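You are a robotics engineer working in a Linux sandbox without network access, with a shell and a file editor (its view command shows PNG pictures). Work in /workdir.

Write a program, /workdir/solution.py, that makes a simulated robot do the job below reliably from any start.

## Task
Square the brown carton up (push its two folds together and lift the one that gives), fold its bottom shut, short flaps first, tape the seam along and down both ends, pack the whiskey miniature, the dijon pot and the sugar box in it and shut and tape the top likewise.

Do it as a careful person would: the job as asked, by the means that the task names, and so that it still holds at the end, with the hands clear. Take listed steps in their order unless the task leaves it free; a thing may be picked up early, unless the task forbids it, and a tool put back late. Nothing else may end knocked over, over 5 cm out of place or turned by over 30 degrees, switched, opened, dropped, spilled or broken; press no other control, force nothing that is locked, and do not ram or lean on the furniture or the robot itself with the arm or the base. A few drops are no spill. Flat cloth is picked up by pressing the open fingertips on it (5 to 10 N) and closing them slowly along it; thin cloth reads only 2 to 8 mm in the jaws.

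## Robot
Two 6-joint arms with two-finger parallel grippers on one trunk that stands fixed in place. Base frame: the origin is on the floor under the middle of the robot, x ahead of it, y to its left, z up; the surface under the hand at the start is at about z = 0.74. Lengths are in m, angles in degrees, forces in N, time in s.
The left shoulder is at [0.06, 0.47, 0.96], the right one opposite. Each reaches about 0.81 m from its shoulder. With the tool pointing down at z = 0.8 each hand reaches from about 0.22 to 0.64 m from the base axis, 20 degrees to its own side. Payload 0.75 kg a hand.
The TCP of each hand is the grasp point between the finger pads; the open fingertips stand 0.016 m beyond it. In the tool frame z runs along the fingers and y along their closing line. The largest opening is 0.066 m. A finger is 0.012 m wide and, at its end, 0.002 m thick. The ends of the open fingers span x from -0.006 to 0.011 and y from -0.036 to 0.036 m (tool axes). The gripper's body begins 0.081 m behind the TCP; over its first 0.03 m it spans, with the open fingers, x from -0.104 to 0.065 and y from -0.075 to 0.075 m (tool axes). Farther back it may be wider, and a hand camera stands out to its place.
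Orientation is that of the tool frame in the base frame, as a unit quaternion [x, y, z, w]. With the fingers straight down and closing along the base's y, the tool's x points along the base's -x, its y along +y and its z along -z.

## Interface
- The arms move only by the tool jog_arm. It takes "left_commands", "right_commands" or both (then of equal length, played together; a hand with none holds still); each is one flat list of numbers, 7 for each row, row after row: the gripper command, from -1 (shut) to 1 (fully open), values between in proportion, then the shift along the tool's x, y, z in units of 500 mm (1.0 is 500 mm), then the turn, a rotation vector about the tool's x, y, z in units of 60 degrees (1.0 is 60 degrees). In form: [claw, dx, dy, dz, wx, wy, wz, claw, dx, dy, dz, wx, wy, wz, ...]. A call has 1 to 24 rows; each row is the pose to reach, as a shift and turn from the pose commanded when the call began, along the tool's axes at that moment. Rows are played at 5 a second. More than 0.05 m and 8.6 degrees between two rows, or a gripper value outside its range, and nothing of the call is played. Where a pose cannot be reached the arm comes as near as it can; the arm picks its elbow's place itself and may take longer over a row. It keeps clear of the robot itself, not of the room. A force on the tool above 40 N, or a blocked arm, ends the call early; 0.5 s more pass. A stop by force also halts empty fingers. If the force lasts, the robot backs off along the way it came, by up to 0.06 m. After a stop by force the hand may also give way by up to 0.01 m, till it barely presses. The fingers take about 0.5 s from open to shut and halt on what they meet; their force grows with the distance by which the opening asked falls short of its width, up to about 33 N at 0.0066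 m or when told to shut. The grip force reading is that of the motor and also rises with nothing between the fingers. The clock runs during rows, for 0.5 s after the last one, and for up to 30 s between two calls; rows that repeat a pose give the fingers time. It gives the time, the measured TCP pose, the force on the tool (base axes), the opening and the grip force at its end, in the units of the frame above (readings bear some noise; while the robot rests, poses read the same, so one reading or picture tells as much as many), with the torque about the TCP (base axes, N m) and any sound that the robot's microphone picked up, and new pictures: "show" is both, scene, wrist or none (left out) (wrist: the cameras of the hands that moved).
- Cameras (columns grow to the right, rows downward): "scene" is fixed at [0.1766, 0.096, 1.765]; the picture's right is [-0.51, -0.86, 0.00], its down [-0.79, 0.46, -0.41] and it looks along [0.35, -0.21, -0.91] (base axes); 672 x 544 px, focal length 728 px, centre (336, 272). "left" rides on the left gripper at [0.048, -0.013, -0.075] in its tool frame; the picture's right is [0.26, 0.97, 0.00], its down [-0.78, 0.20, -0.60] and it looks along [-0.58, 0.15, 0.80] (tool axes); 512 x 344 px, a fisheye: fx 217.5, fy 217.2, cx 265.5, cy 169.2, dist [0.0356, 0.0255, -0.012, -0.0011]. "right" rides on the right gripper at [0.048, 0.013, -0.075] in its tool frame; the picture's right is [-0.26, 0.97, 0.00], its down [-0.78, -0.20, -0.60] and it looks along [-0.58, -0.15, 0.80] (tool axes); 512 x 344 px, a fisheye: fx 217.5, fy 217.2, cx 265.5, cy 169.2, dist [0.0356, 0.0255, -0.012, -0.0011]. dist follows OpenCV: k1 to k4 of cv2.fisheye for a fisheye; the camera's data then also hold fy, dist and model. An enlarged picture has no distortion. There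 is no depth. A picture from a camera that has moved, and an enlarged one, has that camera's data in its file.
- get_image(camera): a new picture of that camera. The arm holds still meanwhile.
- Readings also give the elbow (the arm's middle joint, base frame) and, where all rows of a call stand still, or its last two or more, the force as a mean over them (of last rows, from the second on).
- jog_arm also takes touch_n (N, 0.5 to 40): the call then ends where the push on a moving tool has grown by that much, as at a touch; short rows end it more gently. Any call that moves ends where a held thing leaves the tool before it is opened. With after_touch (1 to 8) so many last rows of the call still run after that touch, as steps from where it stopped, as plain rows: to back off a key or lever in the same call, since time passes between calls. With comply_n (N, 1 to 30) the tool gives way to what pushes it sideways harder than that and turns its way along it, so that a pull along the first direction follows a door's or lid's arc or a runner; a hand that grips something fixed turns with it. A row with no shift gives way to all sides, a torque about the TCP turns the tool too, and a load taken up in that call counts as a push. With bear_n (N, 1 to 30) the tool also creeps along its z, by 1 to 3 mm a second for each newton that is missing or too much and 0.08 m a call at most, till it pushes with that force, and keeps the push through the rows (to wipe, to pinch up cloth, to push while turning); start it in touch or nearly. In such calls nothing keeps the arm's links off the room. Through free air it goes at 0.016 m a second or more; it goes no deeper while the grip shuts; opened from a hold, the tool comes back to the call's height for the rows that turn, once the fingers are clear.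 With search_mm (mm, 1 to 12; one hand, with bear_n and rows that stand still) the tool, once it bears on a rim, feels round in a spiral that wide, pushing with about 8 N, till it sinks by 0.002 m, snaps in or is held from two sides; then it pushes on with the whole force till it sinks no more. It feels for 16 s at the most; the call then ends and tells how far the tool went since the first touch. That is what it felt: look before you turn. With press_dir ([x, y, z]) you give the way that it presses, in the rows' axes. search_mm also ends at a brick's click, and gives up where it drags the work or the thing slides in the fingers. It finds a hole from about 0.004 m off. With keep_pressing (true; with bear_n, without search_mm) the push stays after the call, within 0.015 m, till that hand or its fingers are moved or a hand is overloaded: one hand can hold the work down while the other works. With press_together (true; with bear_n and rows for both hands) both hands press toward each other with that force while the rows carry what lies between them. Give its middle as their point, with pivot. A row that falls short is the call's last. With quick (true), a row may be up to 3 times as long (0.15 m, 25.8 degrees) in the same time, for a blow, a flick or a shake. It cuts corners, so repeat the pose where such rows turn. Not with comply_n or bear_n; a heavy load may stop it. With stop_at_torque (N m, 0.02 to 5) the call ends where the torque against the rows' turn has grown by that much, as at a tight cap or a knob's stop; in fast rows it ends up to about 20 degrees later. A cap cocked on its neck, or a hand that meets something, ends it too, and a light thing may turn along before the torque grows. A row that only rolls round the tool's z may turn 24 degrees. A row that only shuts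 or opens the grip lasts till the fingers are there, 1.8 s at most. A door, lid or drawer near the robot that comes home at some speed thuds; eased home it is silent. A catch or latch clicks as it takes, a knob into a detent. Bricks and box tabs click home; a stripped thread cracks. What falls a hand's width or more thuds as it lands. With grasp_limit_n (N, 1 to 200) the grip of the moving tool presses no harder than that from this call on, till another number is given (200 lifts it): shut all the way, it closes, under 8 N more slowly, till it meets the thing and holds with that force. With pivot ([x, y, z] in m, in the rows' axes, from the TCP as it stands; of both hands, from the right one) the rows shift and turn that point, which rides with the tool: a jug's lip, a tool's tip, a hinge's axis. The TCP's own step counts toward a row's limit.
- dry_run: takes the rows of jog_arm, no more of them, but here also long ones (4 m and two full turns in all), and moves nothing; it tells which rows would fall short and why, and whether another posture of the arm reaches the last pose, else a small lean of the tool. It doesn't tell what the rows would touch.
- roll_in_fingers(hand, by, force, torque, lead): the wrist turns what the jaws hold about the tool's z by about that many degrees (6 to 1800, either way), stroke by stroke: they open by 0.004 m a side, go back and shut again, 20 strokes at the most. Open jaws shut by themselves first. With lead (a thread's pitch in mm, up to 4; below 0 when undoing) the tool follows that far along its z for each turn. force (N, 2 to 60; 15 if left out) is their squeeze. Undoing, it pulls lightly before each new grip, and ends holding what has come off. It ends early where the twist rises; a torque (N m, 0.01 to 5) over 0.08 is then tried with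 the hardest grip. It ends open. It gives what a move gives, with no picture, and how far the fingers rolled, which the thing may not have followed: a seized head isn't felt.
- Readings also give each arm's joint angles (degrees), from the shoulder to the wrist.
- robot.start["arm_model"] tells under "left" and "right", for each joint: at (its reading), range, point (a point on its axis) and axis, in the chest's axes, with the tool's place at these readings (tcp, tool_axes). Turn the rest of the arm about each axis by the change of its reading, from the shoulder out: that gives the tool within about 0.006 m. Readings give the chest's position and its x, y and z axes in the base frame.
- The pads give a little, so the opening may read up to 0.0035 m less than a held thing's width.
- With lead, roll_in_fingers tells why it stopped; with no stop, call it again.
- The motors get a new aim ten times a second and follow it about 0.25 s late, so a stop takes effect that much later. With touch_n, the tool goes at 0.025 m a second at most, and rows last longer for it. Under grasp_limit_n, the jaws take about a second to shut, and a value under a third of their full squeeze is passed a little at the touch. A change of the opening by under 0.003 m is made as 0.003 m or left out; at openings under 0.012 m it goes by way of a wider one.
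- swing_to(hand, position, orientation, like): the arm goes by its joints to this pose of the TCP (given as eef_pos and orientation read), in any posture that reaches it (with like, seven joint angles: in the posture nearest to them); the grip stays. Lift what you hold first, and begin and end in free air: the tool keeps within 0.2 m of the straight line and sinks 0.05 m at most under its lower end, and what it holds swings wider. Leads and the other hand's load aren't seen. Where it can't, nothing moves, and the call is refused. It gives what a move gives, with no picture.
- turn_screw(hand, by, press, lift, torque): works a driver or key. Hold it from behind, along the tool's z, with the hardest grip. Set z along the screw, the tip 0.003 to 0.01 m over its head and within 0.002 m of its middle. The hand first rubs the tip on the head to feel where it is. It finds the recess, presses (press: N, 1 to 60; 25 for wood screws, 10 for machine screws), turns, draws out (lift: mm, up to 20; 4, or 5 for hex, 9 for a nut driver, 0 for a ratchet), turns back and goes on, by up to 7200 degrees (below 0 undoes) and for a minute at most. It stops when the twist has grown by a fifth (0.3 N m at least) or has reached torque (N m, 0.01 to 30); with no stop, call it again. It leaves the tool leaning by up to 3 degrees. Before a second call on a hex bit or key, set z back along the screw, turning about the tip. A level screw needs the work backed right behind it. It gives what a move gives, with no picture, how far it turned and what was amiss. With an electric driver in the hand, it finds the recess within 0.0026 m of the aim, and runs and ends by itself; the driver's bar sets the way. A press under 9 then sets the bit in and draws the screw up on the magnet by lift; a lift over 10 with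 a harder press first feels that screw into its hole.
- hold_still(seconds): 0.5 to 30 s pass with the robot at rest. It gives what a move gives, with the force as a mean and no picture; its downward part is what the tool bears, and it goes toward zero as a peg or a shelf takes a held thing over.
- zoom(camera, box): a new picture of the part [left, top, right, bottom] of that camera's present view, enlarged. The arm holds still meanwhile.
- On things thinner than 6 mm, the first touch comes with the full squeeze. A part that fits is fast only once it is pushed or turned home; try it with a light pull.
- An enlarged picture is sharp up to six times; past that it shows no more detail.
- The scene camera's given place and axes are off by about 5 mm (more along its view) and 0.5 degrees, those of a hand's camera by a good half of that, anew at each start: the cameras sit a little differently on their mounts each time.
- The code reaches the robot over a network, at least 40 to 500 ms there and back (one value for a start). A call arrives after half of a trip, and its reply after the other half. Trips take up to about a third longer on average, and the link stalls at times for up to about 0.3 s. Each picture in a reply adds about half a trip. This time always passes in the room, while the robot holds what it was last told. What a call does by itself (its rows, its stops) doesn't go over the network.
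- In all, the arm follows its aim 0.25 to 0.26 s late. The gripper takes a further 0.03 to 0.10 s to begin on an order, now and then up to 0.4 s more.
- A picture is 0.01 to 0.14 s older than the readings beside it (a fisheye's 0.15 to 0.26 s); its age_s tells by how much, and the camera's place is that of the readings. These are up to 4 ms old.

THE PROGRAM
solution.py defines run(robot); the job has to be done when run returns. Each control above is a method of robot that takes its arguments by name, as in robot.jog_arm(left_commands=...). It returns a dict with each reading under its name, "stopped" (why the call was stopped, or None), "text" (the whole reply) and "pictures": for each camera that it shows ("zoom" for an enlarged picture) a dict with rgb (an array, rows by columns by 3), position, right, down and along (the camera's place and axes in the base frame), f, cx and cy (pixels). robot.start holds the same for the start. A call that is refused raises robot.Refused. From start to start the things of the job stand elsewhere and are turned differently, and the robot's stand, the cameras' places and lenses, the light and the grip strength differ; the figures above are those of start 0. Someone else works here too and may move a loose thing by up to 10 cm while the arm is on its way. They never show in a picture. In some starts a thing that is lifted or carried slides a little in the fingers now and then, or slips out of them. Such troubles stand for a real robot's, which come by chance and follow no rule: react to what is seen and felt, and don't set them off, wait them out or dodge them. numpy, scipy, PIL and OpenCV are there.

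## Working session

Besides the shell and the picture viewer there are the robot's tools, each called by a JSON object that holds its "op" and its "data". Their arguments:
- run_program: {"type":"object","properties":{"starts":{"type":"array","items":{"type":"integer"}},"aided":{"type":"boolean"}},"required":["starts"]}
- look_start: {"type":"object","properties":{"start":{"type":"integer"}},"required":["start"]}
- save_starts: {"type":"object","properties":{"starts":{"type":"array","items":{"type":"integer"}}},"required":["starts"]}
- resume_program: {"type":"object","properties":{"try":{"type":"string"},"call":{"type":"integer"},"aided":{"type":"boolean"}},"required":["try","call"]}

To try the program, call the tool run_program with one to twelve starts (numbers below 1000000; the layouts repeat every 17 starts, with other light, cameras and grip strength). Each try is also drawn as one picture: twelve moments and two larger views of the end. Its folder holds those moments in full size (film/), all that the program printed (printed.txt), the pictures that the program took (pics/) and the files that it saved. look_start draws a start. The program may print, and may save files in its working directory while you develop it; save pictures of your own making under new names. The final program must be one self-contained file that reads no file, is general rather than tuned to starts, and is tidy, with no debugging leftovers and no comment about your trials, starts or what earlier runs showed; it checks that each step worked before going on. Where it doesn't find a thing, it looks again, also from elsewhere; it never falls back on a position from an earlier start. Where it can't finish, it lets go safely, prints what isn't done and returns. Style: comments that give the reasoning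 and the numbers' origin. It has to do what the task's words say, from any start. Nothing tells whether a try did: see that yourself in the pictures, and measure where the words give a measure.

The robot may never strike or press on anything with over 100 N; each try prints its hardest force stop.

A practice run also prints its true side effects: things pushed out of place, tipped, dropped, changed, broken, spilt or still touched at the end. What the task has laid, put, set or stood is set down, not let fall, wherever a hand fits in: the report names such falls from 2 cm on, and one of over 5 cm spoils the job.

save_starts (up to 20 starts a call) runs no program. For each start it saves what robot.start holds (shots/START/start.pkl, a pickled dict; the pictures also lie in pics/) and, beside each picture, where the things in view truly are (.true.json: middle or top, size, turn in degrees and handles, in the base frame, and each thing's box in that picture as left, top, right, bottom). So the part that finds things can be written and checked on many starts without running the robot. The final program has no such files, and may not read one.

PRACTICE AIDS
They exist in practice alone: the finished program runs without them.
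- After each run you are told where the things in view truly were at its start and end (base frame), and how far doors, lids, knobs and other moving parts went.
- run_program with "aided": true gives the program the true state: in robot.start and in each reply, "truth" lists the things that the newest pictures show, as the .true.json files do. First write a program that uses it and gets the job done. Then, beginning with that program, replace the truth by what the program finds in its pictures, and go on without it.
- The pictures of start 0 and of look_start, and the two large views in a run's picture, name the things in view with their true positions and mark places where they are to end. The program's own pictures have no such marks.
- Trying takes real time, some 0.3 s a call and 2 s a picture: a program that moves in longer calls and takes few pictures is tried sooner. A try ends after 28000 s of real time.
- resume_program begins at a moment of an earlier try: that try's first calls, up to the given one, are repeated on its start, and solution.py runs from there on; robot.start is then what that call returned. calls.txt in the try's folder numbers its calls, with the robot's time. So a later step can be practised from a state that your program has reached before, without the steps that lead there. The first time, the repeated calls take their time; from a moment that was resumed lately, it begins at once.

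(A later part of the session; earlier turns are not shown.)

```bash
cd /workdir && cat src/f_sight.py src/g_bench.py
```

```text
class Sight:
    """Where the carton is, and how far off the cameras and the arms' readings are.

    The readings of the joints are off by constant angles and each camera sits a
    little askew. Every picture of the carton tells something about all of
    these, so they are estimated together in one Kalman filter.
    """

    SLOTS = {'scene': 6, 'left': 12, 'right': 24}  # after the carton's six; a hand has mount, then joints
    # The outline of the open fingertips, as the left camera sees it on the plane of their ends (tool x, y).
    FINGERS = [[(0.001, -0.0545), (0.007, -0.0383), (0.007, -0.0336), (-0.0025, -0.0335), (-0.02, -0.0397)],
               [(0.003, 0.0545), (0.0073, 0.0368), (0.007, 0.033), (-0.0025, 0.0333), (-0.02, 0.045)]]

    def __init__(self, rig):
        self.rig = rig
        self.arms = {arm.name: arm for arm in rig.arms}
        self.mount = {camera: np.eye(4) for camera in self.SLOTS}
        self.eye = np.array(rig.robot.start['pictures']['scene']['position'])
        self.carton = np.eye(4)
        # The spreads follow the robot's description, with room for its worse cases.
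        hand = [0.003] * 3 + [0.35] * 3 + [1.2, 0.7, 0.8, 3.5, 2.5, 2.5]
        self.cov = np.diag(np.square([0] * 6 + [0.007] * 3 + [0.6] * 3 + hand + hand))

    def expect(self, T, shift_by, turn_by):
        """The carton has been moved to about T, give or take these along and about the base's axes."""
        self.carton = T
        self.cov[:6], self.cov[:, :6] = 0, 0
        self.cov[:6, :6] = np.diag(np.square([*shift_by, *turn_by]))

    def picture(self, camera, box=None):
        """A new picture, with the camera put where it truly is."""
        if box is None:
            pic = self.rig.call('get_image', camera=camera)['pictures'][camera]
        else:
            pic = self.rig.call('zoom', camera=camera, box=[float(v) for v in box])['pictures']['zoom']
        pic = {**pic, **{key: np.array(pic[key]) for key in ('position', 'right', 'down', 'along')}}
        arm = self.arms.get(camera)
        return self.corrected({'camera': camera, 'raw': pic, **({'q': arm.q, 'reading': arm.reading} if arm else {})})

    def corrected(self, pic):
        T, arm = self.mount[pic['camera']], self.arms.get(pic['camera'])
        if arm:
            pic = {**pic, 'chain': arm.chain(pic['q'] + arm.offset)}
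            T = pic['chain'][0] @ T @ inv(pic['reading'])
        return {**pic, **moved(pic['raw'], T)}

    def effects(self, pic):
        """How each unknown shifts and turns the carton as this picture shows it."""
        tool, *joints = pic.get('chain', (np.eye(4), [], []))
        axes = tool[:3, :3].T
        hinges = [(axis, pic['position']) for axis in axes] + list(zip(*joints))
        columns = [[*axis, 0, 0, 0] for axis in axes]
        columns += [[*np.radians(np.cross(axis, self.carton[:3, 3] - point)), *axis] for axis, point in hinges]
        H = np.eye(6, len(self.cov))
        first = self.SLOTS[pic['camera']]
        H[:, first:first + len(columns)] = -np.transpose(columns)
        return H

    def learn_mount(self, pic):
        """The open fingertips are in every picture of a hand's camera and show how it sits."""
        arm, first = self.arms[pic['camera']], self.SLOTS[pic['camera']]
        lines = [(np.array([*a, FINGERTIP]), np.array([*b, FINGERTIP]))
                 for outline in np.multiply(self.FINGERS, [1, arm.out[1]]) for a, b in zip(outline, outline[1:])]
        along = [(a + t * (b - a), unit(b - a)) for a, b in lines for t in np.linspace(0.15, 0.85, 8)]
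        points, tangents = np.transpose(along, (1, 0, 2))
        pic = self.corrected(pic)
        in_tool = moved(pic, inv(pic['chain'][0]))

        def model(x, _):
            return moved(in_tool, twist(x, CAMERA)), points, tangents, np.ones(len(points), bool)

        edges, spread = Edges(pic), np.array([0.003] * 3 + [0.05] * 3)
        x, quality = fit(edges, model, np.zeros(6), spread, 10)
        if quality > 0.7:
            # A turn of the camera looks like a shift at the fingertips; the filter sorts them out.
            H = np.zeros((3, len(self.cov)))
            H[:, first:first + 6] = np.hstack([np.eye(3), np.radians(np.cross(np.eye(3), FINGERTIP * Z - CAMERA)).T])
            noise = doubt(edges, model, x, spread)[:3, :3] + 0.0005**2 * np.eye(3)
            self.absorb(lambda: (x[:3], H), noise, rounds=1)

    def learn(self, pic, plates, shape=(), spread=(), least=0.45):
        """Fit the carton in a picture and take in the result.

        plates(shape) gives its panels; the shape is fitted along, within its
        spread. False if the picture does not show the carton as expected.
        """
        pic = self.corrected(pic)
        if pic['camera'] in self.arms:
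            # The offsets change a little with the posture, so older pictures count for less.
            joints = self.SLOTS[pic['camera']] + 6 + np.arange(6)
            self.cov[joints, joints] += 0.06**2
        H = self.effects(pic)
        floor = np.diag(np.square([0.001] * 3 + [0.3] * 3))  # what is left after a full calibration
        expected = H @ self.cov @ H.T + floor
        root = np.linalg.cholesky(expected)

        def shown(x):
            return twist(root @ x[:6], self.carton[:3, 3]) @ self.carton

        def model(x, hide):
            return (pic, *carton_wire(shown(x), plates(x[6:]), pic['position'] if hide else None))

        edges = Edges(pic, colours(pic)['brown'])
        spread = np.array([1.2] * 6 + list(spread))
        scale = pic['f'] / norm(self.carton[:3, 3] - pic['position'])
        blur = np.clip(1.2 * scale * np.sqrt(np.trace(expected[:3, :3])), 6, 30)
        x, self.quality = fit(edges, model, [0] * 6 + list(shape), spread, blur, tries=4 if blur > 20 else 2)
        cov = doubt(edges, model, x, spread)
        seen, noise = root @ x[:6], root @ cov[:6, :6] @ root.T + floor
        # 35 is far out for the chi-square of six numbers.
        if self.quality < least or seen @ np.linalg.solve(expected + noise, seen) > 35:
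            return False
        from_camera = inv(camera_pose(pic)) @ shown(x)

        def measure():
            now = self.corrected(pic)
            T = camera_pose(now) @ from_camera
            misfit = [*(T[:3, 3] - self.carton[:3, 3]), *rotvec(T[:3, :3] @ self.carton[:3, :3].T)]
            return np.array(misfit), self.effects(now)

        self.absorb(measure, noise)
        return True

    def agreement(self, views, T, plates):
        """How much of such a carton's outline lies on edges, less how much does not; views are (picture, edges)."""
        total = 0.0
        for pic, edges in views:
            pixels, tangents, _ = wire(edges, lambda *_: (pic, *carton_wire(T, plates, pic['position'])), None)
            total += (edges.support(pixels, tangents, 2.5) - 0.45).sum()
        return total

    def search(self, pic, plates, near):
        """Look for the carton within 0.12 m of the pose near, at any slant; gives the match and the pose."""
        edges, best = Edges(pic, colours(pic)['brown']), (-1.0, near)
        steps = np.mgrid[-0.12:0.121:0.004, -0.12:0.121:0.004, :1].reshape(3, -1).T
        for turn in range(-44, 45, 4):
            T = about(near, near[:3, 3], Z, turn)
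            points, tangents, seen = carton_wire(T, plates, pic['position'])
            points, tangents = points[seen][::2], tangents[seen][::2]
            score = edges.support(project(pic, points + steps[:, None]),
                                  project(pic, points + 0.001 * tangents) - project(pic, points), 2.5).mean(1)
            best = max(best, (score.max(), shift(T, steps[score.argmax()])), key=lambda b: b[0])
        return best

    def absorb(self, measure, noise, rounds=3):
        """A Kalman update; it is repeated since a wrist can be off by more than a linear step."""
        total = np.zeros(len(self.cov))
        for _ in range(rounds):
            misfit, H = measure()
            gain = self.cov @ H.T @ np.linalg.inv(H @ self.cov @ H.T + noise)
            step = gain @ (misfit + H @ total) - total
            self.amend(step)
            total += step
        self.cov -= gain @ H @ self.cov
        self.cov = (self.cov + self.cov.T) / 2

    def amend(self, d):
        self.carton = twist(d[:6], self.carton[:3, 3]) @ self.carton
        for camera, i in self.SLOTS.items():
            arm = self.arms.get(camera)
            middle = CAMERA if arm else self.eye
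            self.mount[camera] = twist(d[i:i + 6], middle) @ self.mount[camera]
            if arm:
                # The arm stays where it is; only its goal is now known better.
                arm.offset = arm.offset + d[i + 6:i + 12]
                arm.goal_q = arm.goal_q + d[i + 6:i + 12]
                arm.goal = arm.chain(arm.goal_q)[0]


# ---------------------------------------------------------------------------
# The bench: what lies where, and looking after it
# ---------------------------------------------------------------------------

class Bench:
    """The robot with its picture of the board and the carton."""

    # Out of the scene camera's way. The left hand stays in front of its shoulder: a wall is beyond.
    REST = {'left': pose([0.28, 0.45, 1.1], DOWN), 'right': pose([0.25, -0.72, 1.1], rot(Z, -30) @ DOWN)}

    def __init__(self, robot):
        self.rig = Rig(robot)
        self.left, self.right = self.arms = self.rig.arms
        self.sight = Sight(self.rig)
        self.board = None
        self.flat = True
        self.skew = 0.0
        self.upper, self.lower = dict.fromkeys(SIDE_OF, 0.0), 0.0  # the flaps' angles

    @property
    def carton(self):
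        """The carton's pose; the small tilt that it has, or seems to have, is left out."""
        T = self.sight.carton
        return pose(T[:3, 3], rot(Z, heading(T[:3, 0])) @ (np.eye(3) if T[2, 2] > 0.7 else rot(X, 90)))

    @property
    def top(self):
        """The pose of the middle of the upper seam."""
        return shift(self.carton, (HINGE_LONG + CARD / 2) * Z)

    def plates(self, shape=None):
        if self.flat:
            return flat_panels()
        skew, *upper = [self.skew, *self.upper.values()] if shape is None else shape
        return panels(skew, upper, [self.lower] * 4)

    def place(self, y, z):
        """The place to work at: in easy reach, on the board, and with room for the gun before the leaflet."""
        bx, by = self.board[:2, 3]
        return np.array([np.clip(0.41, bx - 0.075, bx + 0.02), min(y, by + BOARD_HALF[1] - 0.095), z])

    def station(self, height):
        """The carton's pose for taping, worked out from the arms' geometry.

        Far out it is turned right, so that the right arm is not stretched at the far end;
        close in it is turned left, so that its forearm does not run out of roll at the near end.
        """
        x = self.place(0, 0)[0]
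        y, turn = (np.interp(x, [0.367, 0.427], ends) for ends in ([-0.045, -0.07], [5, -4]))
        return pose(self.place(y, BOARD + height), rot(Z, turn))

    def is_at(self, T):
        distance, angle = apart(self.carton, T)
        return distance < 0.018 and angle < 5

    def rest(self, *arms):
        self.rig.travel({arm: self.REST[arm.name] for arm in arms or self.arms})

    def overviews(self):
        """Pictures of the whole bench: the scene camera's, then the hands' from on high."""
        self.rest()
        yield self.sight.picture('scene')
        for arm, y in ((self.right, -0.25), (self.left, -0.1), (self.right, -0.1)):
            self.rig.travel({arm: arm.viewing(np.array([0.42, y, BOARD]), 0.42 * Z + 0.08 * arm.out)})
            yield self.sight.picture(arm.name)
            self.rest(arm)

    def find_flat(self):
        """Find the board and the flat carton on it afresh."""
        for pic in self.overviews():
            board, on_rim = find_rectangle(pic, BOARD, BOARD_HALF, 'grey', 'brown', range(-6, 7, 2))
            flat, on_edge = find_rectangle(pic, BOARD + 0.008, (HINGE_LONG + FLAP, FOLD), 'brown', 'grey',
                                           range(-45, 46, 3))
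            self.sight.expect(shift(flat, -0.008 * Z), [0.015, 0.015, 0.0007], [0.2, 0.2, 2.5])
            if on_rim > 0.25 and on_edge > 0.35 and self.sight.learn(pic, self.plates):
                self.board = board
                return
        raise Trouble('the flat carton is not to be seen on the board')

    def calibrate(self):
        """Each hand looks at the flat carton in four postures; that tells the errors of its readings."""
        for _ in range(3):
            self.find_flat()
            before, pics = self.sight.carton, []
            for arm in self.arms:
                for side, back, up, spin in ((0.1, 0.05, 0.3, 0), (0.16, -0.03, 0.28, 60),
                                             (0.06, 0.12, 0.27, -45), (0.22, 0.1, 0.3, 20)):
                    view = arm.viewing(before[:3, 3], side * arm.out - back * X + up * Z, -spin * arm.out[1])
                    self.rig.travel({arm: view}, {arm: OPEN}, height=0.9)
                    pics.append(self.sight.picture(arm.name))
                self.rest(arm)
            # A carton that was moved meanwhile would be taken for an error of the arm.
            self.find_flat()
            if apart(before, self.sight.carton)[0] > 0.012:
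                continue
            for pic in pics[::2]:
                self.sight.learn_mount(pic)
            taken = [pic['camera'] for pic in pics if self.sight.learn(pic, self.plates)]
            if min(taken.count(arm.name) for arm in self.arms) >= 2:
                return self.find_flat()
        raise Trouble("the hands' cameras do not agree on where the carton is")

    @staticmethod
    def lying(skew):
        """The pose of the carton that lies on a long wall, in the frame that it had when flat."""
        return pose([0, 0.07 - SHORT * sin(skew), CARD / 2 + SHORT * cos(skew)], rot(Z, -90) @ rot(X, 90))

    def find_lying(self, F):
        """See how far the carton has come open from lying flat at F: square, part of the way, or not at all."""
        self.rest()
        pic = self.sight.picture('scene')
        self.flat, self.skew = False, 3.0
        self.expect(F @ self.lying(self.skew), 0.012)
        if self.sight.learn(pic, self.plates, [self.skew, 0, 0, 0, 0], [3, 0, 0, 0, 0], least=0.6):
            return
        found = {skew: self.sight.search(pic, self.plates([skew, 0, 0, 0, 0]), F @ self.lying(skew))
                 for skew in range(3, 90, 12)}
        self.skew = max(found, key=lambda skew: found[skew][0])
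        self.flat = self.skew > 80
        self.expect(found[self.skew][1])

    def expect(self, T, by=0.008, turn=3.0):
        """The carton has been put at about T."""
        self.sight.expect(T, [by, by, 0.0007 if self.flat else 0.002], [0.2, 0.2, turn] if self.flat else [1, 1, turn])

    def glance(self, cameras, swing=8):
        """Take in pictures from where the cameras are; returns those that show the carton as expected."""
        shape, spread = ([], []) if self.flat else ([self.skew, *self.upper.values()], [3] + [swing] * 4)
        pics = [self.sight.picture(camera) for camera in cameras]
        return [pic for pic in pics if self.sight.learn(pic, self.plates, shape, spread)]

    def inspect(self, *arms):
        """Look at the carton from both sides, and measure its place, its skew and its flaps."""
        arms = arms or self.arms
        for attempt in range(3):
            middle = self.carton[:3, 3] + 0.03 * Z
            self.rig.travel({arm: arm.viewing(middle, 0.16 * arm.out + (0.06 * attempt - 0.05) * X + 0.25 * Z)
                             for arm in arms}, dict.fromkeys(arms, OPEN))
            self.expect(self.sight.carton, 0.008 * (1 + attempt))
            pics = self.glance([arm.name for arm in arms] + ['scene'], swing=12)
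            if sum(pic['camera'] != 'scene' for pic in pics) >= (len(arms) if attempt == 0 else 1):
                return self.measure(pics)
            pic = self.sight.picture(arms[0].name)
            if attempt == 0:
                self.rest(*arms)
                pic = self.sight.picture('scene')
            self.expect(self.sight.search(pic, self.plates(), self.carton)[1])
        raise Trouble('the carton is not to be seen as it should be')

    def measure(self, pics):
        """Try each flap through its whole swing, and the skew, against the pictures."""
        views = [(pic, Edges(pic, colours(pic)['brown'])) for pic in map(self.sight.corrected, pics)]
        if not self.flat:
            shape = [self.skew, *self.upper.values()]
            for i, values in enumerate([self.skew + np.arange(-12, 13)] + [np.arange(-120, 131, 3)] * 4):
                if i in (1, 2) and min(shape[3:]) > 35:
                    continue  # the short flaps are under the long ones
                # Where the pictures tell little, what was expected decides.
                shape[i] = max(values, key=lambda v: self.sight.agreement(
                    views, self.sight.carton, self.plates(shape[:i] + [v] + shape[i + 1:])) - 0.05 * abs(v - shape[i]))
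            self.skew, self.upper = shape[0], dict(zip(SIDE_OF, shape[1:]))
        return [pic for pic, _ in views]
```

```bash
cd /workdir && cat src/h_goods.py src/i_erect.py
```

```text
# ---------------------------------------------------------------------------
# The goods: the left hand sets them aside, and later packs them
# ---------------------------------------------------------------------------

class Goods:
    # In front of the left shoulder, beyond the hands that turn the carton, and far enough apart for the fingers.
    ASIDE = [(0.31, 0.46), (0.43, 0.46), (0.55, 0.46)]
    LOW = 0.87  # a hand above this height passes over the goods
    HIGH = 0.96  # and above this one, what it carries passes over the carton
    # In the carton: x, y, and how the hand is turned and tilted there. The goods are 11 mm or more from each
    # other and the walls, and out of the far flap's swing. The tilt shortens the reach to the farthest place.
    SLOTS = {'sugar box': (-0.002, 0.031, -90, 0), 'whiskey miniature': (-0.002, -0.035, -90, -20),
             'dijon pot': (-0.062, 0.0, 0, 0)}

    def __init__(self, bench):
        self.bench, self.rig, self.sight, self.arm = bench, bench.rig, bench.sight, bench.left
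        self.at = {}  # where each was last seen or put

    def spot(self, name, pic, near):
        """The good's pose in a picture, or None; patches of its colour are tried from the nearest on."""
        good, edges = GOODS[name], Edges(pic)
        patches = [pixel for pixel, _ in blobs(pic, good.colour, BOARD + 0.04, 0.00012)]
        patches.sort(key=lambda pixel: norm(on_plane(pic, pixel, BOARD + 0.04) - near))
        for pixel in patches[:3]:
            if norm(on_plane(pic, pixel, BOARD + 0.04) - near) < 0.4:
                T, quality = fit_good(pic, edges, good, pixel, self.bench.board)
                if quality > 0.5:
                    return T
        return None

    def find(self, name, height=LOW):
        """Look from right above where the good should be; failing that, all over the left of the bench."""
        places = [self.at[name][:3, 3]] if name in self.at else []
        places += [np.array([x, y, BOARD + 0.04]) for y in (0.1, 0.35, -0.1) for x in (0.33, 0.52)]
        for place in places:
            for _ in range(3):
                away = level(place - self.arm.shoulder)
                view = self.arm.viewing(place, (height - 0.64) * Z - 0.05 * away, heading(away))
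                self.rig.travel({self.arm: view}, {self.arm: OPEN}, height)
                T = self.spot(name, self.sight.picture('left'), place)
                if T is None:
                    break
                self.at[name] = T
                if norm((T[:3, 3] - place)[:2]) < 0.04:
                    return T
                place = T[:3, 3]
        raise Trouble(f'the {name} is not to be found')

    def clear(self, T, name, floor):
        """Can the open hand be at T: within reach, off the ground, the wall and the other goods?"""
        fingers = [[x, s * y, z] for s in (1, -1) for x, y, z in ((0, 0.046, -0.01), (0, 0.056, -0.035), (0, 0.066, -0.06))]
        points = put(T, np.vstack([HULL, fingers, [[0, 0, -0.1], [0, 0, -0.15], [0, 0, -0.2]]]))
        beside = [(np.hypot(*(points - P[:3, 3])[:, :2].T) < 0.042) & (points[:, 2] < P[2, 3] + 0.06)
                  for other, P in self.at.items() if other != name]
        return (points[:, 2].min() > floor + 0.003 and points[:, 1].max() < 0.6 and not np.any(beside)
                and self.arm.easy(T, 0.6, 7) and self.arm.solve(self.hover(T)) is not None)

    @staticmethod
    def hover(T):
        """Where the hand waits with its fingertips just over the good."""
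        return shift(T, 0.055 * Z - 0.015 * T[:3, 2])

    def grasps(self, name):
        """The ways to take a good, as (pose, width, cost). The hand tilts about its closing line only."""
        good, T = GOODS[name], self.at[name]
        R, middle = T[:3, :3], T[:3, 3]
        square, standing = good.size[0] != good.size[1], R[2, 2] > 0.8
        if square:
            # Across its narrow way the jaws have room to close on it askew, and turn it straight.
            lines = [(rot(Z, askew) @ R[:, k] * s, good.size[k], abs(askew)) for k in (0, 1) for s in (1, -1)
                     for askew in (0, 10, -10, 20, -20)[:1 + 4 * k] if abs(R[2, k]) < 0.5]
        elif standing:
            lines = [(R @ rot(Z, a) @ X, good.size[0], 0) for a in range(0, 360, 20)]
        else:
            lines = [(s * level(np.cross(R[:, 2], Z)), good.size[0], 0) for s in (1, -1)]
        up = R[:, 2] if standing else Z
        point = middle + good.grip * up if standing else middle + 0.004 * Z
        floor = middle[2] - np.abs(R[2]) @ good.size / 2
        tilts = [s * tilt for tilt in (0, 10, 20, 30, 40, 50, 55, 60, 70) for s in (1, -1)][1:]
        found = [(pose(point, aim(-up, line) @ rot(Y, tilt)), width, 1200 * width + 3 * askew)
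                 for line, width, askew in lines for tilt in tilts]
        # A nearly straight arm is the last resort.
        return [(G, width, cost + 4000 * max(0, norm(self.arm.wrist(G)) - 0.565))
                for G, width, cost in found if self.clear(G, name, max(floor, TABLE))]

    def confirm(self, name):
        """A look from where the hand is: the good's pose if it is where it was taken to be, or None."""
        pic = self.sight.picture('left')
        T, quality = fit_solid(pic, Edges(pic), GOODS[name].parts, self.at[name],
                               [0.004, 0.004, 0.002, 0.5, 0.5, 0.5], tries=2)
        print('confirm',name[:5],round(quality,2))
        return T if quality > 0.4 else None

    def carry(self, name, G, width, Q, height, descent=0.025):
        """Take a good at G and set it down at Q, feeling its way for the last of the descent.

        False if it has moved or slipped and has to be found again.
        """
        arm, rig, T = self.arm, self.rig, self.at[name]
        rig.travel({arm: self.hover(G)}, {arm: OPEN}, height)
        # A last look from close by, since someone may have moved it.
        now = self.confirm(name)
        if now is None:
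            return False
        G = shift(G, (now - T)[:3, 3] * [1, 1, 0])
        rig.reach({arm: self.hover(G)})
        if rig.feel(arm, G, 12, 0.008) > 0.008:
            rig.go({arm: self.hover(G)})
            return False
        rig.grip({arm: SHUT})
        held = lambda: width - 0.008 < arm.opening < width + 0.005
        if not held():
            rig.grip({arm: OPEN})
            rig.go({arm: self.hover(G)})
            return False
        arm.holding = name
        try:
            # It may have slid down in the fingers, but not by 30 mm: then it is on something, and goes back.
            for place, way in ((Q, descent), (G, 0.025)):
                rig.travel({arm: shift(place, way * Z)}, height=height)
                if not held():
                    raise Slipped(name)
                if rig.feel(arm, shift(place, -0.015 * Z), 5, 0.022) < 0.045:
                    break
        except Slipped:
            self.at[name] = pose([*arm.pose[:2, 3], BOARD + 0.04])
            return False
        finally:
            if not held():
                arm.holding = None
        arm.holding = None
        rig.grip({arm: min(OPEN, arm.opening + 0.012)})
        self.at[name] = arm.pose @ inv(G) @ now
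        rig.go({arm: [shift(arm.goal, descent * Z), arm.above(arm.goal, height)]}, step=0.015)
        return place is Q

    def set_aside(self):
        """Stand the goods in a row on the left, the nearest first: the carton needs the room."""
        self.bench.rest()
        pic = self.sight.picture('scene')
        for name in GOODS:
            T = self.spot(name, pic, put(self.bench.board, [0, 0.35, 0.04]))
            self.at[name] = self.find(name) if T is None else T
        order = sorted(GOODS, key=lambda name: norm(self.at[name][:3, 3] - self.arm.shoulder))
        for name, place in zip(order, self.ASIDE):
            self.stand(name, place)

    def stand(self, name, place, height=LOW):
        """Bring a good to a place on the table, upright."""
        good = GOODS[name]
        for _ in range(6):
            T = self.find(name, height)
            standing = T[2, 2] > 0.8
            if standing and norm(T[:2, 3] - place) < 0.03:
                return
            targets = [(0, pose([*place, TABLE + good.size[2] / 2], rot(Z, a))) for a in range(0, 360, 20)]
            if not standing:
                # If it cannot be stood up from where it lies, it is first laid down the right way round.
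                lying = TABLE + np.abs(T[2, :3]) @ good.size / 2
                targets += [(200 + abs(a) / 2, pose([*place, lying], rot(Z, a + 90 - heading(T[:3, 2])) @ T[:3, :3]))
                            for a in range(-60, 61, 20)]
            plans = []
            for G, width, effort in self.grasps(name):
                for cost, target in targets:
                    Q = target @ inv(T) @ G
                    tilts = np.degrees(np.arccos(np.clip([-G[2, 2], -Q[2, 2]], -1, 1)))
                    plans.append((cost + tilts.max() + tilts.sum() / 4 + effort + 0.1 * apart(G, Q)[1]
                                  + 0.1 * apart(G, self.arm.pose)[1], G, width, Q))
            plan = next((plan for plan in sorted(plans, key=lambda p: p[0]) if self.clear(plan[3], name, TABLE)), None)
            if plan is None:
                raise Trouble(f'the hand cannot get at the {name}')
            self.carry(name, *plan[1:], height)
        raise Trouble(f'the {name} could not be stood aside')

    def is_packed(self, T):
        x, y, z = put(inv(self.bench.carton), T[:3, 3])
        return abs(x) < LONG - 0.01 and abs(y) < SHORT - 0.01 and z < 0.01

    def pack(self):
        """Stand the goods in the carton, which is first brought near to the left hand."""
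        bench = self.bench
        for name, (x, y, turn, tilt) in self.SLOTS.items():
            good, aside = GOODS[name], self.at[name][:2, 3]
            for _ in range(5):
                bring(bench, pose(bench.place(0.02, BOARD + ON_BOTTOM)))
                T = self.find(name, self.HIGH)
                if self.is_packed(T):
                    break
                # The hand takes it as it will hold it in the carton, a little high, for the rail to clear the flaps.
                slot = bench.carton @ pose([x, y, good.size[2] / 2 - HINGE_SHORT], rot(Z, turn) @ DOWN @ rot(Y, tilt))
                Q = shift(slot, (good.grip + 0.006) * Z)
                ways = [(cost + apart(G, Q)[1] / 4, G, width) for G, width, cost in self.grasps(name)
                        if width == min(good.size) and norm(G[2, :3] - Q[2, :3]) < 0.08]
                if T[2, 2] < 0.8 or not ways:
                    self.stand(name, aside, self.HIGH)
                    continue
                _, G, width = min(ways, key=lambda way: way[0])
                done = self.carry(name, shift(G, 0.006 * Z), width, Q, self.HIGH, descent=0.11) and self.confirm(name) is not None
                bench.inspect()
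                if done and self.is_packed(self.at[name]):
                    break
            else:
                raise Trouble(f'the {name} could not be packed')


# ---------------------------------------------------------------------------
# Squaring the carton up and turning it
# ---------------------------------------------------------------------------

LYING = 0.0735  # height of the carton's middle over the board: on a long wall,
ON_FLAPS = HINGE_LONG + FLAP  # on the ends of its open flaps,
ON_BOTTOM = 0.054  # and on its shut bottom
# Fingertips aimed this near to the middle, 8 and 5 mm into the walls, hold the carton by its ends or its sides.
END_GAP, SIDE_GAP = LONG + CARD / 2 - 0.008, SHORT + CARD / 2 - 0.005


def slanted(arm, tilt):
    """Tool axes that point down and in from the arm's own side, closing along y."""
    return rot(X, -arm.out[1] * tilt) @ DOWN


def draw_in(bench):
    """Slide the flat carton, under a fingertip, to where both hands reach its folds."""
    rig, arm = bench.rig, bench.right
    for _ in range(5):
        bench.find_flat()
        # The right hand has to clear the gun, and the left one needs board under it.
        way = bench.place(np.clip(-0.11, *bench.board[1, 3] + [0.1, 0.19]), BOARD) - bench.carton[:3, 3]
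        if norm(way[:2]) < 0.03:
            return
        T = tip_at(put(bench.carton, [0, 0, 0.012]) + 0.03 * level(way), slanted(arm, 20))
        rig.travel({arm: shift(T, 0.02 * Z)}, {arm: SHUT}, Goods.LOW)
        # Aiming 12 mm too low presses with about 12 N. The dragging finger trails its command.
        rig.go({arm: shift(T, -0.012 * Z)}, step=0.006)
        for _ in range(3):
            rig.by({arm: (T[:3, 3] + way - arm.pose[:3, 3]) * [1, 1, 0]}, step=0.015)
        rig.by({arm: 0.05 * Z})
    raise Trouble('the flat carton does not slide to the middle')


def square_up(bench):
    """Push the folds together, lift the right one, which gives, and bend the creases past square."""
    for _ in range(5):
        if bench.flat:
            draw_in(bench)
            bench.inspect()
        F = bench.carton if bench.flat else bench.carton @ inv(bench.lying(bench.skew))
        F[2, 3] = BOARD
        open_out(bench, F, 0 if bench.flat else 90 - bench.skew)
        bench.find_lying(F)
        if not bench.flat:
            bench.inspect()
            if abs(bench.skew) <= 8:
                return
    raise Trouble('the carton does not stay square')


def open_out(bench, F, start):
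    """Open the carton that lay flat at F, from the angle start on.

    The long wall on the board stays there: the left hand stops it, and the right one swings the rest up.
    The fingers are shut, since one alone wedges itself into the fold.
    """
    rig, left, right = bench.rig, bench.left, bench.right

    def at(arm, inward, z, tilt=35):
        return F @ tip_at((FOLD - inward) * arm.out + z * Z, slanted(arm, tilt))

    def rising(angle, push):
        """The right fold, which swings up about the short wall's lower crease."""
        return at(right, push + 0.14 * (1 - cos(angle)), 0.004 + 0.14 * sin(angle), np.interp(angle, [22, 80], [35, 45]))

    def lifting(angle, push):
        """The left fold, which swings up about the other end of the long wall."""
        return at(left, push + 0.2 * (1 - cos(angle)), 0.2 * sin(angle) - 0.001, 35 + min(10, angle / 2))

    def tip(arm):
        return put(inv(F) @ arm.pose, FINGERTIP * Z)

    def buckle(heights):
        """The flat carton gives, at about 22 N, only if it is pushed at the very height of its creases."""
        rig.reach({arm: at(arm, -0.014, z + 0.001) for arm, z in heights.items()})
        aims = dict(heights)
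        for gap in (0.01, 0.0075, 0.005):
            rig.go({arm: at(arm, -gap, z) for arm, z in aims.items()}, step=0.004)
            aims = {arm: z + 0.7 * np.clip(heights[arm] - tip(arm)[2], -0.002, 0.002) for arm, z in aims.items()}
        rig.go({arm: at(arm, 0.008, z + 0.001) for arm, z in aims.items()}, step=0.004)
        z0=[round(tip(a)[2]*1e3,1) for a in (left,right)]
        # The arms are soft, and softer far out, so how far to push is felt for.
        for push in np.arange(0.012, 0.04, 0.003):
            rig.go({left: at(left, push, aims[left] + 0.002), right: at(right, push, aims[right] + 0.018)}, step=0.004)
            if max(norm(left.force), norm(right.force)) > 29:
                break
        flat = norm(tip(left) - tip(right))
        st((*z0,round(push*1e3),round(flat*1e3)),F)
        rig.go({right: rising(24, push - 0.003)}, step=0.004)
        st(round((norm(tip(left) - tip(right))-flat)*1e3,1),F); print()
        # Open by that much, it is 7 mm shorter from fold to fold; fingers that slipped off feel nothing.
        if norm(tip(left) - tip(right)) < flat - 0.004 and norm(right.force) > 6:
            return True
        rig.go({arm: [at(arm, 0.009, z + 0.003), at(arm, -0.02, z + 0.004)] for arm, z in aims.items()}, step=0.006)
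        return False

    ready = {left: lifting(0, -0.014), right: rising(start, -0.014)}
    rig.travel({arm: shift(T, 0.03 * Z) for arm, T in ready.items()}, dict.fromkeys(ready, SHUT),
               Goods.LOW + 0.15 * sin(start))
    if start:
        rig.reach({arm: shift(T, 0.002 * Z) for arm, T in ready.items()})
    # The creases lie about 2 and 6 mm over the board; the hands' own error of a millimetre or two is tried out.
    tries = np.array([(1, 6.3), (1, 4.8), (0, 7.5), (2.2, 5.5), (-1, 5.5), (2.2, 3.8), (2.2, 8.3)]) / 1000
    if start or any(buckle(dict(zip(bench.arms, heights))) for heights in tries):
        push = 0.014
        angles = [a for a in (20, 35, 50, 65, 80) if a >= min(start or 35, 80)]
        rig.go({left: lifting(0, push), right: [rising(a, push) for a in angles]}, step=0.008)
        st('80',F)
        # The creases spring back by 45 degrees, so the carton is folded on by that much the other way.
        angles = (10, 25, 35, 42, 44)
        rig.go({left: [lifting(a, push) for a in angles], right: [rising(min(88, 80 + a / 3), push) for a in angles]},
               step=0.008)
        st('135',F)
        rig.go({left: [lifting(a, push) for a in (40, 30, 20, 10)]}, step=0.008)
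        rig.go({left: lifting(2, push - 0.005), right: rising(84, push - 0.01)}, step=0.008)
    rig.by({arm: 0.04 * arm.out + 0.02 * Z for arm in bench.arms}, step=0.008)


def clamping(bench, middle, roll, lift, gap, yaw=0.0):
    """Both hands with their fingertips toward each other, gap off the middle, the wrists lifted a little."""
    poses = {}
    for arm in bench.arms:
        R = rot(X, arm.out[1] * lift) @ rot(Y, roll) @ aim(-arm.out, arm.out[1] * X)
        poses[arm] = pose(middle, rot(Z, yaw)) @ tip_at(gap * arm.out, R)
    return poses


def clamp(bench, middle, roll, gap, yaw):
    """Take the carton between two walls. Two fingertips on one side and one on the other keep it from spinning.

    The hands come down clear of flaps that hang outward; at the board, the wrists are
    lifted by 12 degrees for the cameras to clear it.
    """
    rig = bench.rig
    rig.travel(clamping(bench, middle + 0.03 * Z, roll, 25, gap + 0.085, yaw), {bench.left: OPEN, bench.right: SHUT})
    rig.reach(clamping(bench, middle, roll, 12, gap + 0.026, yaw))
    rig.go(clamping(bench, middle, roll, 12, gap, yaw), step=0.004)


def lead(bench, way, step):
    """Move both hands through a list of clampings."""
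    bench.rig.go({arm: [poses[arm] for poses in way] for arm in bench.arms}, step=step)


def unclamp(bench, middle, roll, lift, gap, yaw=0.0):
    lead(bench, [clamping(bench, middle, roll, lift, gap + 0.03, yaw),
                 clamping(bench, middle + 0.02 * Z, roll, lift + 10, gap + 0.085, yaw)], 0.01)


def turn_between(bench, start, yaw, gap, rolls, high, end):
    """Carry the carton from start to end between the hands, and roll it on the way."""
    first, last, lift = rolls[0], rolls[-1], 12 if end[2] < 0.85 else 0
    clamp(bench, start, first, gap, yaw)
    lead(bench, [clamping(bench, start + 0.03 * Z, first, 10, gap, yaw)]
         + [clamping(bench, np.array([*end[:2], high]), roll, 0, gap) for roll in rolls]
         + [clamping(bench, end + 0.012 * Z, last, lift, gap)], 0.012)
    bench.rig.go(clamping(bench, end - 0.002 * Z, last, lift, gap), step=0.004)
    unclamp(bench, end, last, lift, gap)


def stand_on_flaps(bench):
    """Stand the carton on its top flaps, bottom up."""
    B, end = bench.carton, bench.place(-0.04, BOARD + ON_FLAPS)
    turn_between(bench, B[:3, 3], heading(B[:3, 0]) + 90, END_GAP, (0, 30, 60, 90), end[2] + 0.05, end)
    bench.expect(pose(end, rot(Z, -90)))
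    bench.inspect()


def turn_over(bench):
    """Turn the carton onto its taped bottom. It is held off its middle, so that the hands end clear of the board."""
    B, end = bench.carton, bench.station(ON_BOTTOM)[:3, 3]
    turn_between(bench, B[:3, 3] - 0.02 * Z, heading(B[:3, 0]), SIDE_GAP, range(180, -1, -30), 0.925, end + 0.02 * Z)
    bench.upper, bench.lower, bench.skew = dict.fromkeys(SIDE_OF, 0.0), 90.0, -bench.skew
    bench.expect(pose(end))
    bench.inspect()


def bring(bench, end):
    """Slide the standing carton to the pose end, between its long walls."""
    for _ in range(4):
        if bench.is_at(end):
            return
        B = bench.carton
        way = [shift(blend(B, end, t), max(0.0, 0.825 - end[2, 3]) * Z) for t in np.linspace(0, 1, 5)]
        way = [(T[:3, 3], heading(T[:3, 0])) for T in way]
        clamp(bench, way[0][0], 0, SIDE_GAP, way[0][1])
        lead(bench, [clamping(bench, middle, 0, 12, SIDE_GAP, yaw) for middle, yaw in way], 0.006)
        unclamp(bench, way[-1][0], 0, 12, SIDE_GAP, way[-1][1])
        bench.expect(end)
        bench.inspect()
    raise Trouble('the carton does not slide into place')
```

```bash
cd /workdir && cat src/j_flaps.py src/z_job.py dev/shim.py dev/exp.py dev/go.py build.sh
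```

```text
# ---------------------------------------------------------------------------
# Folding the flaps. A crease springs back by about 11 degrees and 0.4 of the
# rest, and it is stiff against the carton's weight: each push needs a second
# hand against it.
# ---------------------------------------------------------------------------

FLAT_ENOUGH = 80  # a short flap that stands higher jams the long ones


def crease(bench, side):
    """The middle of an upper flap's crease, and the direction out of its wall."""
    B = bench.carton
    out = B[:3, :3] @ SIDE_OF[side]
    half, high = (LONG, HINGE_SHORT) if side in ('far', 'near') else (SHORT, HINGE_LONG)
    return B[:3, 3] + half * out + high * Z, out


def sweep(start, end):
    """A fingertip's way, as (outward, up) from the crease, from behind a flap at one angle to another.

    Under a flap that hangs outward it first has to come in from beyond the edge.
    """
    first = max(start - 30, -88)
    angles = np.array([first, *np.linspace(first, end, 10)])
    radii = np.array([0.09 if start < -20 else 0.053] + [0.053] * 10)
    return np.column_stack([-radii * sin(angles), radii * cos(angles)])


def along_sweep(place, angles, values):
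    """A value that changes with the angle at which a place of a sweep lies."""
    return np.interp(heading([place[1], -place[0]]), angles, values)


def straddling(bench, arm, side, place, width, tilt, lean=0):
    """The open hand across a crease, its inner fingertip at place.

    tilt brings the wrist outward; lean brings it along the crease, toward the shoulder.
    """
    point, out = crease(bench, side)
    along = np.cross(Z, out) * np.sign(np.cross(Z, out) @ (arm.shoulder - point))
    tilted = rot(np.cross(Z, out), tilt)
    R = tilted @ rot(np.cross(Z, along), lean) @ aim(-Z, np.cross(along, Z))
    return tip_at(point + place[0] * out + place[1] * Z + tilted @ out * width / 2, R)


def pushing(bench, arm, place, along=0.0):
    """Shut fingers at place by the long flap on the arm's side; they steepen as it comes down."""
    point, out = crease(bench, arm.name)
    R, tilt = bench.carton[:3, :3], along_sweep(place, [0, 45, 90], [62, 52, 42])
    return tip_at(point + place[0] * out + place[1] * Z + along * R[:, 0], R @ slanted(arm, tilt))


def follow(bench, paths, jaws):
    """Go to where the paths begin, and slowly along them; jaws gives an opening, or one for each pose."""
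    bench.rig.travel({arm: path[0] for arm, path in paths.items()},
                     {arm: np.ravel(widths)[0] for arm, widths in jaws.items()}, bench.carton[2, 3] + 0.14)
    bench.rig.go(paths, jaws, step=0.008)


def pinch(bench, sides, gap, tilt, lean=0):
    """Squeeze folded short flaps against the inside of their walls, so that they stay level.

    Fingertips 21 mm under the crease and 15 mm apart bend a flap to about 152 degrees.
    """
    def at(arm, width, up=-0.021):
        outer = np.interp(width, [gap, OPEN], [0.003, 0.009])
        return straddling(bench, arm, sides[arm], (outer - width * cos(tilt), up + width * sin(tilt) / 2),
                          width, tilt, lean)

    rig = bench.rig
    rig.bear({arm: at(arm, OPEN) for arm in sides}, 0.02)
    extra = {arm: (arm.goal - at(arm, OPEN))[2, 3] * Z for arm in sides}
    widths = np.linspace(OPEN, gap, 11)
    rig.go({arm: [shift(at(arm, w), extra[arm]) for w in widths] for arm in sides}, dict.fromkeys(sides, widths), rest=3)
    widths = np.linspace(gap, 0.05, 5)
    rig.go({arm: [at(arm, w) for w in widths] for arm in sides}, dict.fromkeys(sides, widths), rest=1)
    rig.go({arm: at(arm, 0.05, 0.045) for arm in sides}, step=0.012)
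    bench.upper.update(dict.fromkeys(sides.values(), 88.0))


def fold_bottom_ends(bench):
    """Fold both short flaps of the bottom; the carton stands with one toward each hand."""
    sides = {bench.right: 'far', bench.left: 'near'}
    for gap in (0.015, 0.014, 0.0125):
        follow(bench, {arm: [straddling(bench, arm, side, p, OPEN, 12) for p in sweep(bench.upper[side], 85)]
                       for arm, side in sides.items()}, dict.fromkeys(sides, OPEN))
        pinch(bench, sides, gap, 12)
        bench.inspect()
        sides = {arm: side for arm, side in sides.items() if bench.upper[side] < FLAT_ENOUGH}
        if not sides:
            return
    raise Trouble('a short flap does not stay down')


def take_by_flap(bench, arm, end):
    """Grip the upright long flap that is to end on the arm's side, and slide the carton to the pose end."""
    rig, B = bench.rig, bench.carton
    point, out = crease(bench, arm.name)
    G = inv(B) @ pose(point + 0.045 * Z, B[:3, :3] @ DOWN)
    rig.travel({arm: shift(B @ G, 0.055 * Z)}, {arm: 0.05}, B[2, 3] + 0.135)
    rig.reach({arm: B @ G})
    rig.grip({arm: SHUT})
    rig.go({arm: [shift(blend(B, end, t) @ G, 0.002 * Z) for t in np.linspace(0, 1, 7)]}, step=0.012)
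    rig.reach({arm: end @ G})
    bench.expect(end)


def turn_lengthwise(bench):
    """The gun rolls toward the robot, so the seam has to point at it."""
    for _ in range(3):
        end = bench.station(ON_FLAPS)
        take_by_flap(bench, bench.right, end)
        bench.rig.grip({bench.right: 0.04})
        bench.inspect()
        if bench.is_at(end):
            return
    raise Trouble('the carton does not turn')


def fold_side(bench, arms, along=0.0):
    """Push the long flaps on these arms' sides down, and stay on them."""
    paths = {arm: [pushing(bench, arm, p, along) for p in sweep(bench.upper[arm.name], 98)] for arm in arms}
    follow(bench, paths, dict.fromkeys(arms, SHUT))


def let_up(bench):
    """Both hands leave the long flaps, which spring back to about 50 degrees and so lock the short ones."""
    bench.rig.go({arm: [pushing(bench, arm, p, put(inv(bench.carton) @ arm.goal, FINGERTIP * Z)[0])
                        for p in sweep(50, 85)[::-1]] for arm in bench.arms}, step=0.015)
    bench.upper.update(far=88.0, near=88.0, left=48.0, right=48.0)
    bench.inspect()
    return min(bench.upper['left'], bench.upper['right']) > 35


def fold_sides(bench):
    """Fold both long flaps at once."""
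    for _ in range(3):
        fold_side(bench, bench.arms)
        if let_up(bench):
            return
    raise Trouble('the long flaps do not fold')


def bend_out(bench, sides, end):
    """Bend upright flaps outward with the flat of the shut fingers, 50 mm from the crease."""
    def at(arm, angle, gap):
        point, out = crease(bench, sides[arm])
        across = np.eye(3) if sides[arm] == 'near' else rot(Z, 90 * arm.out[1])
        R = bench.carton[:3, :3] @ rot(X, -25 * arm.out[1]) @ across @ DOWN
        aside = 0.02 * arm.out * (sides[arm] == 'near')  # away from the hand that holds the carton
        return tip_at(point + aside + rot(np.cross(Z, out), angle) @ (0.05 * Z - gap * out), R)

    starts = {arm: max(0.0, -bench.upper[side]) for arm, side in sides.items()}
    follow(bench, {arm: [at(arm, start, 0.025)] + [at(arm, a, 0.005) for a in np.linspace(start, end, 9)]
                   for arm, start in starts.items()}, dict.fromkeys(sides, SHUT))
    bench.rig.go({arm: [at(arm, a, 0.008) for a in np.linspace(end, 40, 4)] for arm in sides}, step=0.015)
    bench.upper.update(dict.fromkeys(sides.values(), -0.6 * (end - 18)))


def open_top(bench):
    """Bend the near flap and the long ones out of the way: the hand is wider than the carton."""
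    def near_flap():
        take_by_flap(bench, bench.right, bench.station(ON_BOTTOM))
        bend_out(bench, {bench.left: 'near'}, 100)
        bench.rig.grip({bench.right: 0.04})

    def long_flaps():
        bend_out(bench, {arm: arm.name for arm in bench.arms}, 118)

    for bend, sides, enough in ((near_flap, ['near'], -35), (long_flaps, ['left', 'right'], -45)):
        for _ in range(3):
            bend()
            bench.inspect()
            if max(bench.upper[side] for side in sides) < enough:
                break
        else:
            raise Trouble('the top flaps do not stay open')


def fold_top(bench):
    """Shut the top, short flaps first.

    The goods leave room to pinch only the far flap. The left hand holds the
    near one down till the right long flap is over it.
    """
    rig, left, right = bench.rig, bench.left, bench.right

    def near(place):
        T = straddling(bench, left, 'near', place, 0.04, along_sweep(place, [-30, 60], [25, 0]), 15)
        return shift(T, 0.03 * bench.carton[:3, 1])  # clear of the right long flap

    def far(last_width):
        """The far hand begins narrow and leaning in, for its reach."""
        way = sweep(bench.upper['far'], 85)
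        widths = [along_sweep(p, [0, 60], [0.02, last_width]) for p in way]
        return [straddling(bench, right, 'far', p, w, along_sweep(p, [0, 60], [-15, 0]), 20)
                for p, w in zip(way, widths)], widths

    bring(bench, bench.station(ON_BOTTOM))
    path, widths = far(0.02)
    follow(bench, {left: [near(p) for p in sweep(bench.upper['near'], 85)], right: path}, {left: 0.04, right: widths})
    # The outer fingertip comes to bear next to the crease, with about 15 N; that also holds the carton.
    rig.go({left: near((-0.05, -0.015)), right: shift(right.goal, 0.05 * Z)}, step=0.006)
    bench.upper.update(near=90.0, far=45.0)
    bench.inspect(right)
    for gap in (0.015, 0.014, 0.0125):
        path, widths = far(OPEN)
        follow(bench, {right: path}, {right: widths})
        pinch(bench, {right: 'far'}, gap, 0, 20)
        bench.inspect(right)
        if bench.upper['far'] >= FLAT_ENOUGH:
            break
    else:
        raise Trouble('the far flap does not stay down')
    fold_side(bench, [right], along=0.04)
    rig.by({left: 0.05 * Z}, step=0.008)
    fold_side(bench, [left])
    if not let_up(bench):
        fold_sides(bench)


class Job:
    def __init__(self, robot):
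        self.bench = Bench(robot)
        self.goods = Goods(self.bench)
        self.gun = Gun(self.bench)

    def steps(self):
        bench = self.bench
        return [('finding the carton', bench.calibrate),
                ('setting the goods aside', self.goods.set_aside),
                ('squaring the carton up', lambda: square_up(bench)),
                ('standing it bottom up', lambda: stand_on_flaps(bench)),
                ("folding the bottom's short flaps", lambda: fold_bottom_ends(bench)),
                ('turning it lengthwise', lambda: turn_lengthwise(bench)),
                ("folding the bottom's long flaps", lambda: fold_sides(bench)),
                ('taping the bottom', lambda: tape_seam(bench, self.gun)),
                ('turning the carton over', lambda: turn_over(bench)),
                ('opening its top', lambda: open_top(bench)),
                ('packing the goods', self.goods.pack),
                ('shutting the top', lambda: fold_top(bench)),
                ('taping the top', lambda: tape_seam(bench, self.gun))]


# ===================== development shim (not part of the final file) =====================
import pickle, os, sys, time, traceback
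np.set_printoptions(precision=3, suppress=True, linewidth=170)
class Spy:
    def __init__(s, robot):
        s.r = robot; s.start = robot.start; s.Refused = robot.Refused; s.truth = {}; s.fresh = {}; s.n = 0; s.note(robot.start)
    def note(s, r):
        if 'time_s' in r: s.time = r['time_s']
        if r.get('truth'):
            s.fresh = {t['name'].replace('brown carton ', ''): t for t in r['truth']}; s.truth.update(s.fresh)
        s.last = r
    def __getattr__(s, name):
        f = getattr(s.r, name)
        def g(**kw):
            r = f(**kw); s.n += 1; s.note(r)
            if r.get('stopped') and 'as was asked' not in r['stopped'] and not ('left the tool' in r['stopped'] and not JOB.bench.left.holding and not JOB.bench.right.holding): print('  [stop]', s.n, r['stopped'][:90])
            return r
        return g
    def angles(s):
        return ' '.join(sorted(k.replace(' flap', '').replace(' bottom', 'B').replace(' top', 'T').replace(' wall', 'W') + f'={t["now"]:.0f}' for k, t in s.fresh.items() if 'now' in t))

def box_true(T):
    g=lambda k:np.array(T[k]['centre'])
    walls={'left':'left wall','right':'right wall','back':'back wall','front':'brown carton'}
    have={k:g(v) for k,v in walls.items() if v in T}
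    if 'left' in have and 'right' in have: return (have['left']+have['right'])/2, unit(have['left']-have['right'])
    if 'back' in have and 'front' in have and 'back wall' in T:
        ez=-np.array(T['back wall']['axis']); return (have['back']+have['front'])/2, np.cross(unit(have['back']-have['front']),ez)
    return None,None
SPY=None; QUIET=False
def note(tag=''):
    if not SPY.fresh: return print(' ',tag,'#',SPY.n)
    c,ex=box_true(SPY.fresh); B=JOB.bench.sight.carton
    e='' if c is None else f"true {c.round(3)} yaw {wrap(heading(ex),180):.1f} err {((B[:3,3]-c)*1e3).round(0)} {wrap(heading(B[:3,0])-heading(ex),180):.1f}"
    print(' ',tag,'#',SPY.n,e,SPY.angles())
def peek(tag='',cam='scene'):
    SPY.get_image(camera=cam); note(tag)
def hand(arm,tag=''):
    print(' ',tag,arm.name[0],'p',arm.pose[:3,3].round(3),'lag',((arm.pose-arm.goal)[:3,3]*1e3).round(0),'F',arm.force.round(0),'o',arm.opening)
_learn=Sight.learn
def learn(self,pic,*a,**k):
    r=_learn(self,pic,*a,**k); QS.append(f"{pic['camera'][0]}{self.quality:.2f}{'' if r else '!'}"); return r
Sight.learn=learn; QS=[]
_inspect=Bench.inspect
def inspect_(self,*a,**k):
    QS.clear()
    try: return _inspect(self,*a,**k)
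    finally: QUIET or note(f"inspect {' '.join(QS)} skew {self.skew:.0f} {[int(v) for v in self.upper.values()]}")
Bench.inspect=inspect_
class Pick(pickle.Pickler):
    def persistent_id(s,o):
        if isinstance(o,Spy): return ('spy','')
        if isinstance(o,type) and globals().get(o.__name__) is o and o.__module__ not in ('builtins','numpy'): return ('cls',o.__name__)
class Unpick(pickle.Unpickler):
    def persistent_load(s,p): return SPY if p[0]=='spy' else globals()[p[1]]
def drive(robot,until=99):
    global SPY,JOB
    SPY=Spy(robot); first=0; key=lambda r:f"/workdir/state/job/{r['time_s']:.1f}_{r['left_eef_pos'][0]:.4f}_{r['right_eef_pos'][1]:.4f}.pkl"
    os.makedirs('/workdir/state/job',exist_ok=True)
    if robot.start['time_s']>0:
        nums=lambda f:np.array([float(v) for v in os.path.basename(f)[:-4].split('_')])
        f=min(os.listdir('/workdir/state/job'),key=lambda f:(np.abs(nums(f)-nums(key(robot.start)))*[1,300,300]).sum())
        JOB,first,SPY.n=Unpick(open('/workdir/state/job/'+f,'rb')).load()
        if not hasattr(JOB,'gun'): JOB.gun=Gun(JOB.bench)
        JOB.bench.rig.heard=Counter()
    else: JOB=Job(SPY)
    for i,(name,step) in list(enumerate(JOB.steps()))[first:until]:
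        t0=time.time()
        try: step()
        except Trouble as e:
            print('TROUBLE in',name,'#',SPY.n,':',e); peek(); return False
        r=JOB.bench.rig.call('hold_still',seconds=0.5); Pick(open(key(r),'wb')).dump((JOB,i+1,SPY.n))
        pickle.dump(FR,open('friction.pkl','wb'))
        print(f"D{i}#{SPY.n}",end=' ' if QUIET else '\n')
    return True
_call=Rig.call; FR=[]
def call_(self,control,**kw):
    for a in self.arms:
        if not hasattr(a,'sent'): a.sent=a.reading
    r=_call(self,control,**kw)
    if control=='jog_arm':
        for a in self.arms:
            c=kw.get(a.name+'_commands')
            if c is None: continue
            if r['stopped']: a.sent=a.reading
            else: a.sent=a.sent@pose(np.array(c[-6:-3])*.5,from_rotvec(np.array(c[-3:])*60)); a.log=True
    return r
Rig.call=call_
_go=Rig.go
def go_(self,*a,**k):
    r=_go(self,*a,**k)
    for a in self.arms:
        if getattr(a,'log',False) and not r and not k.get('touch'): FR.append((a.name,a.solve(a.sent),a.q.copy(),a.drag.copy(),0,a.force.copy(),k.get('step',0.028),SPY.n,a.goal_q-a.offset))
        a.log=False
    return r
Rig.go=go_
def gun_true():
    t=SPY.fresh.get('red tape gun')
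    if t is None: return None
    c=np.array(t['centre']); d=c-np.array(t['handles'][0]); y=JOB.bench.right.pose[:3,1]
    if np.cross(d,y)@JOB.bench.right.pose[:3,2]>0: y=-y
    n=unit(np.cross(d,y)); ex=rot(n,-np.degrees(np.arctan2(0.017,0.094)))@unit(d); R=np.column_stack([ex,np.cross(n,ex),n])
    return pose(c+R@[0.1425,-0.0515,0],R)
def spy_gun(top,tag=''):
    SPY.get_image(camera='right'); G=gun_true(); a=JOB.bench.right
    if G is None: return print(tag)
    tag=re.sub(r'np.\w+64|[()]','',str(tag))
    if isinstance(tag,str): tag=re.sub(r'(\.\d{3})\d+',r'\1',tag)
    c,_=box_true(SPY.fresh); g=inv(top)@G; r=inv(top)@a.pose@inv(JOB.gun.hand); psi=lambda g:round(np.degrees(np.arctan2(g[0,0],-g[2,0])))
    print('  ',tag,'true',(g[:3,3]*1e3).round().astype(int),psi(g),'read',(r[:3,3]*1e3).round().astype(int),psi(r),'F',a.force.round().astype(int),'' if c is None else ((c-top[:3,3]+0.052*Z)*1e3).round().astype(int))

def st(tag,F):
    b=JOB.bench; SPY.get_image(camera='left'); T=dict(SPY.fresh); SPY.get_image(camera='right'); T.update(SPY.fresh)
    tp=lambda a:(put(inv(F)@a.pose,FINGERTIP*Z)*1e3).round().astype(int); w=lambda k:(put(inv(F),T[k]['centre'])*1e3).round().astype(int) if k in T else None
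    print(' ',str(tag).replace('np.float64',''),'F',round(b.left.force[1]),round(b.right.force[1]),[T[k]['now'] for k in ('left wall',) if k in T],end=';')
def run(robot): drive(robot,8)
def run(robot):
    drive(robot)
#!/bin/bash
# build.sh [exp]  : solution.py = parts (+ shim + experiment)
cd /workdir
if [ -z "$1" ]; then cat src/*.py > solution.py; else cat src/*.py dev/shim.py dev/$1.py > solution.py; fi
python3 -m py_compile solution.py && wc -l solution.py
```

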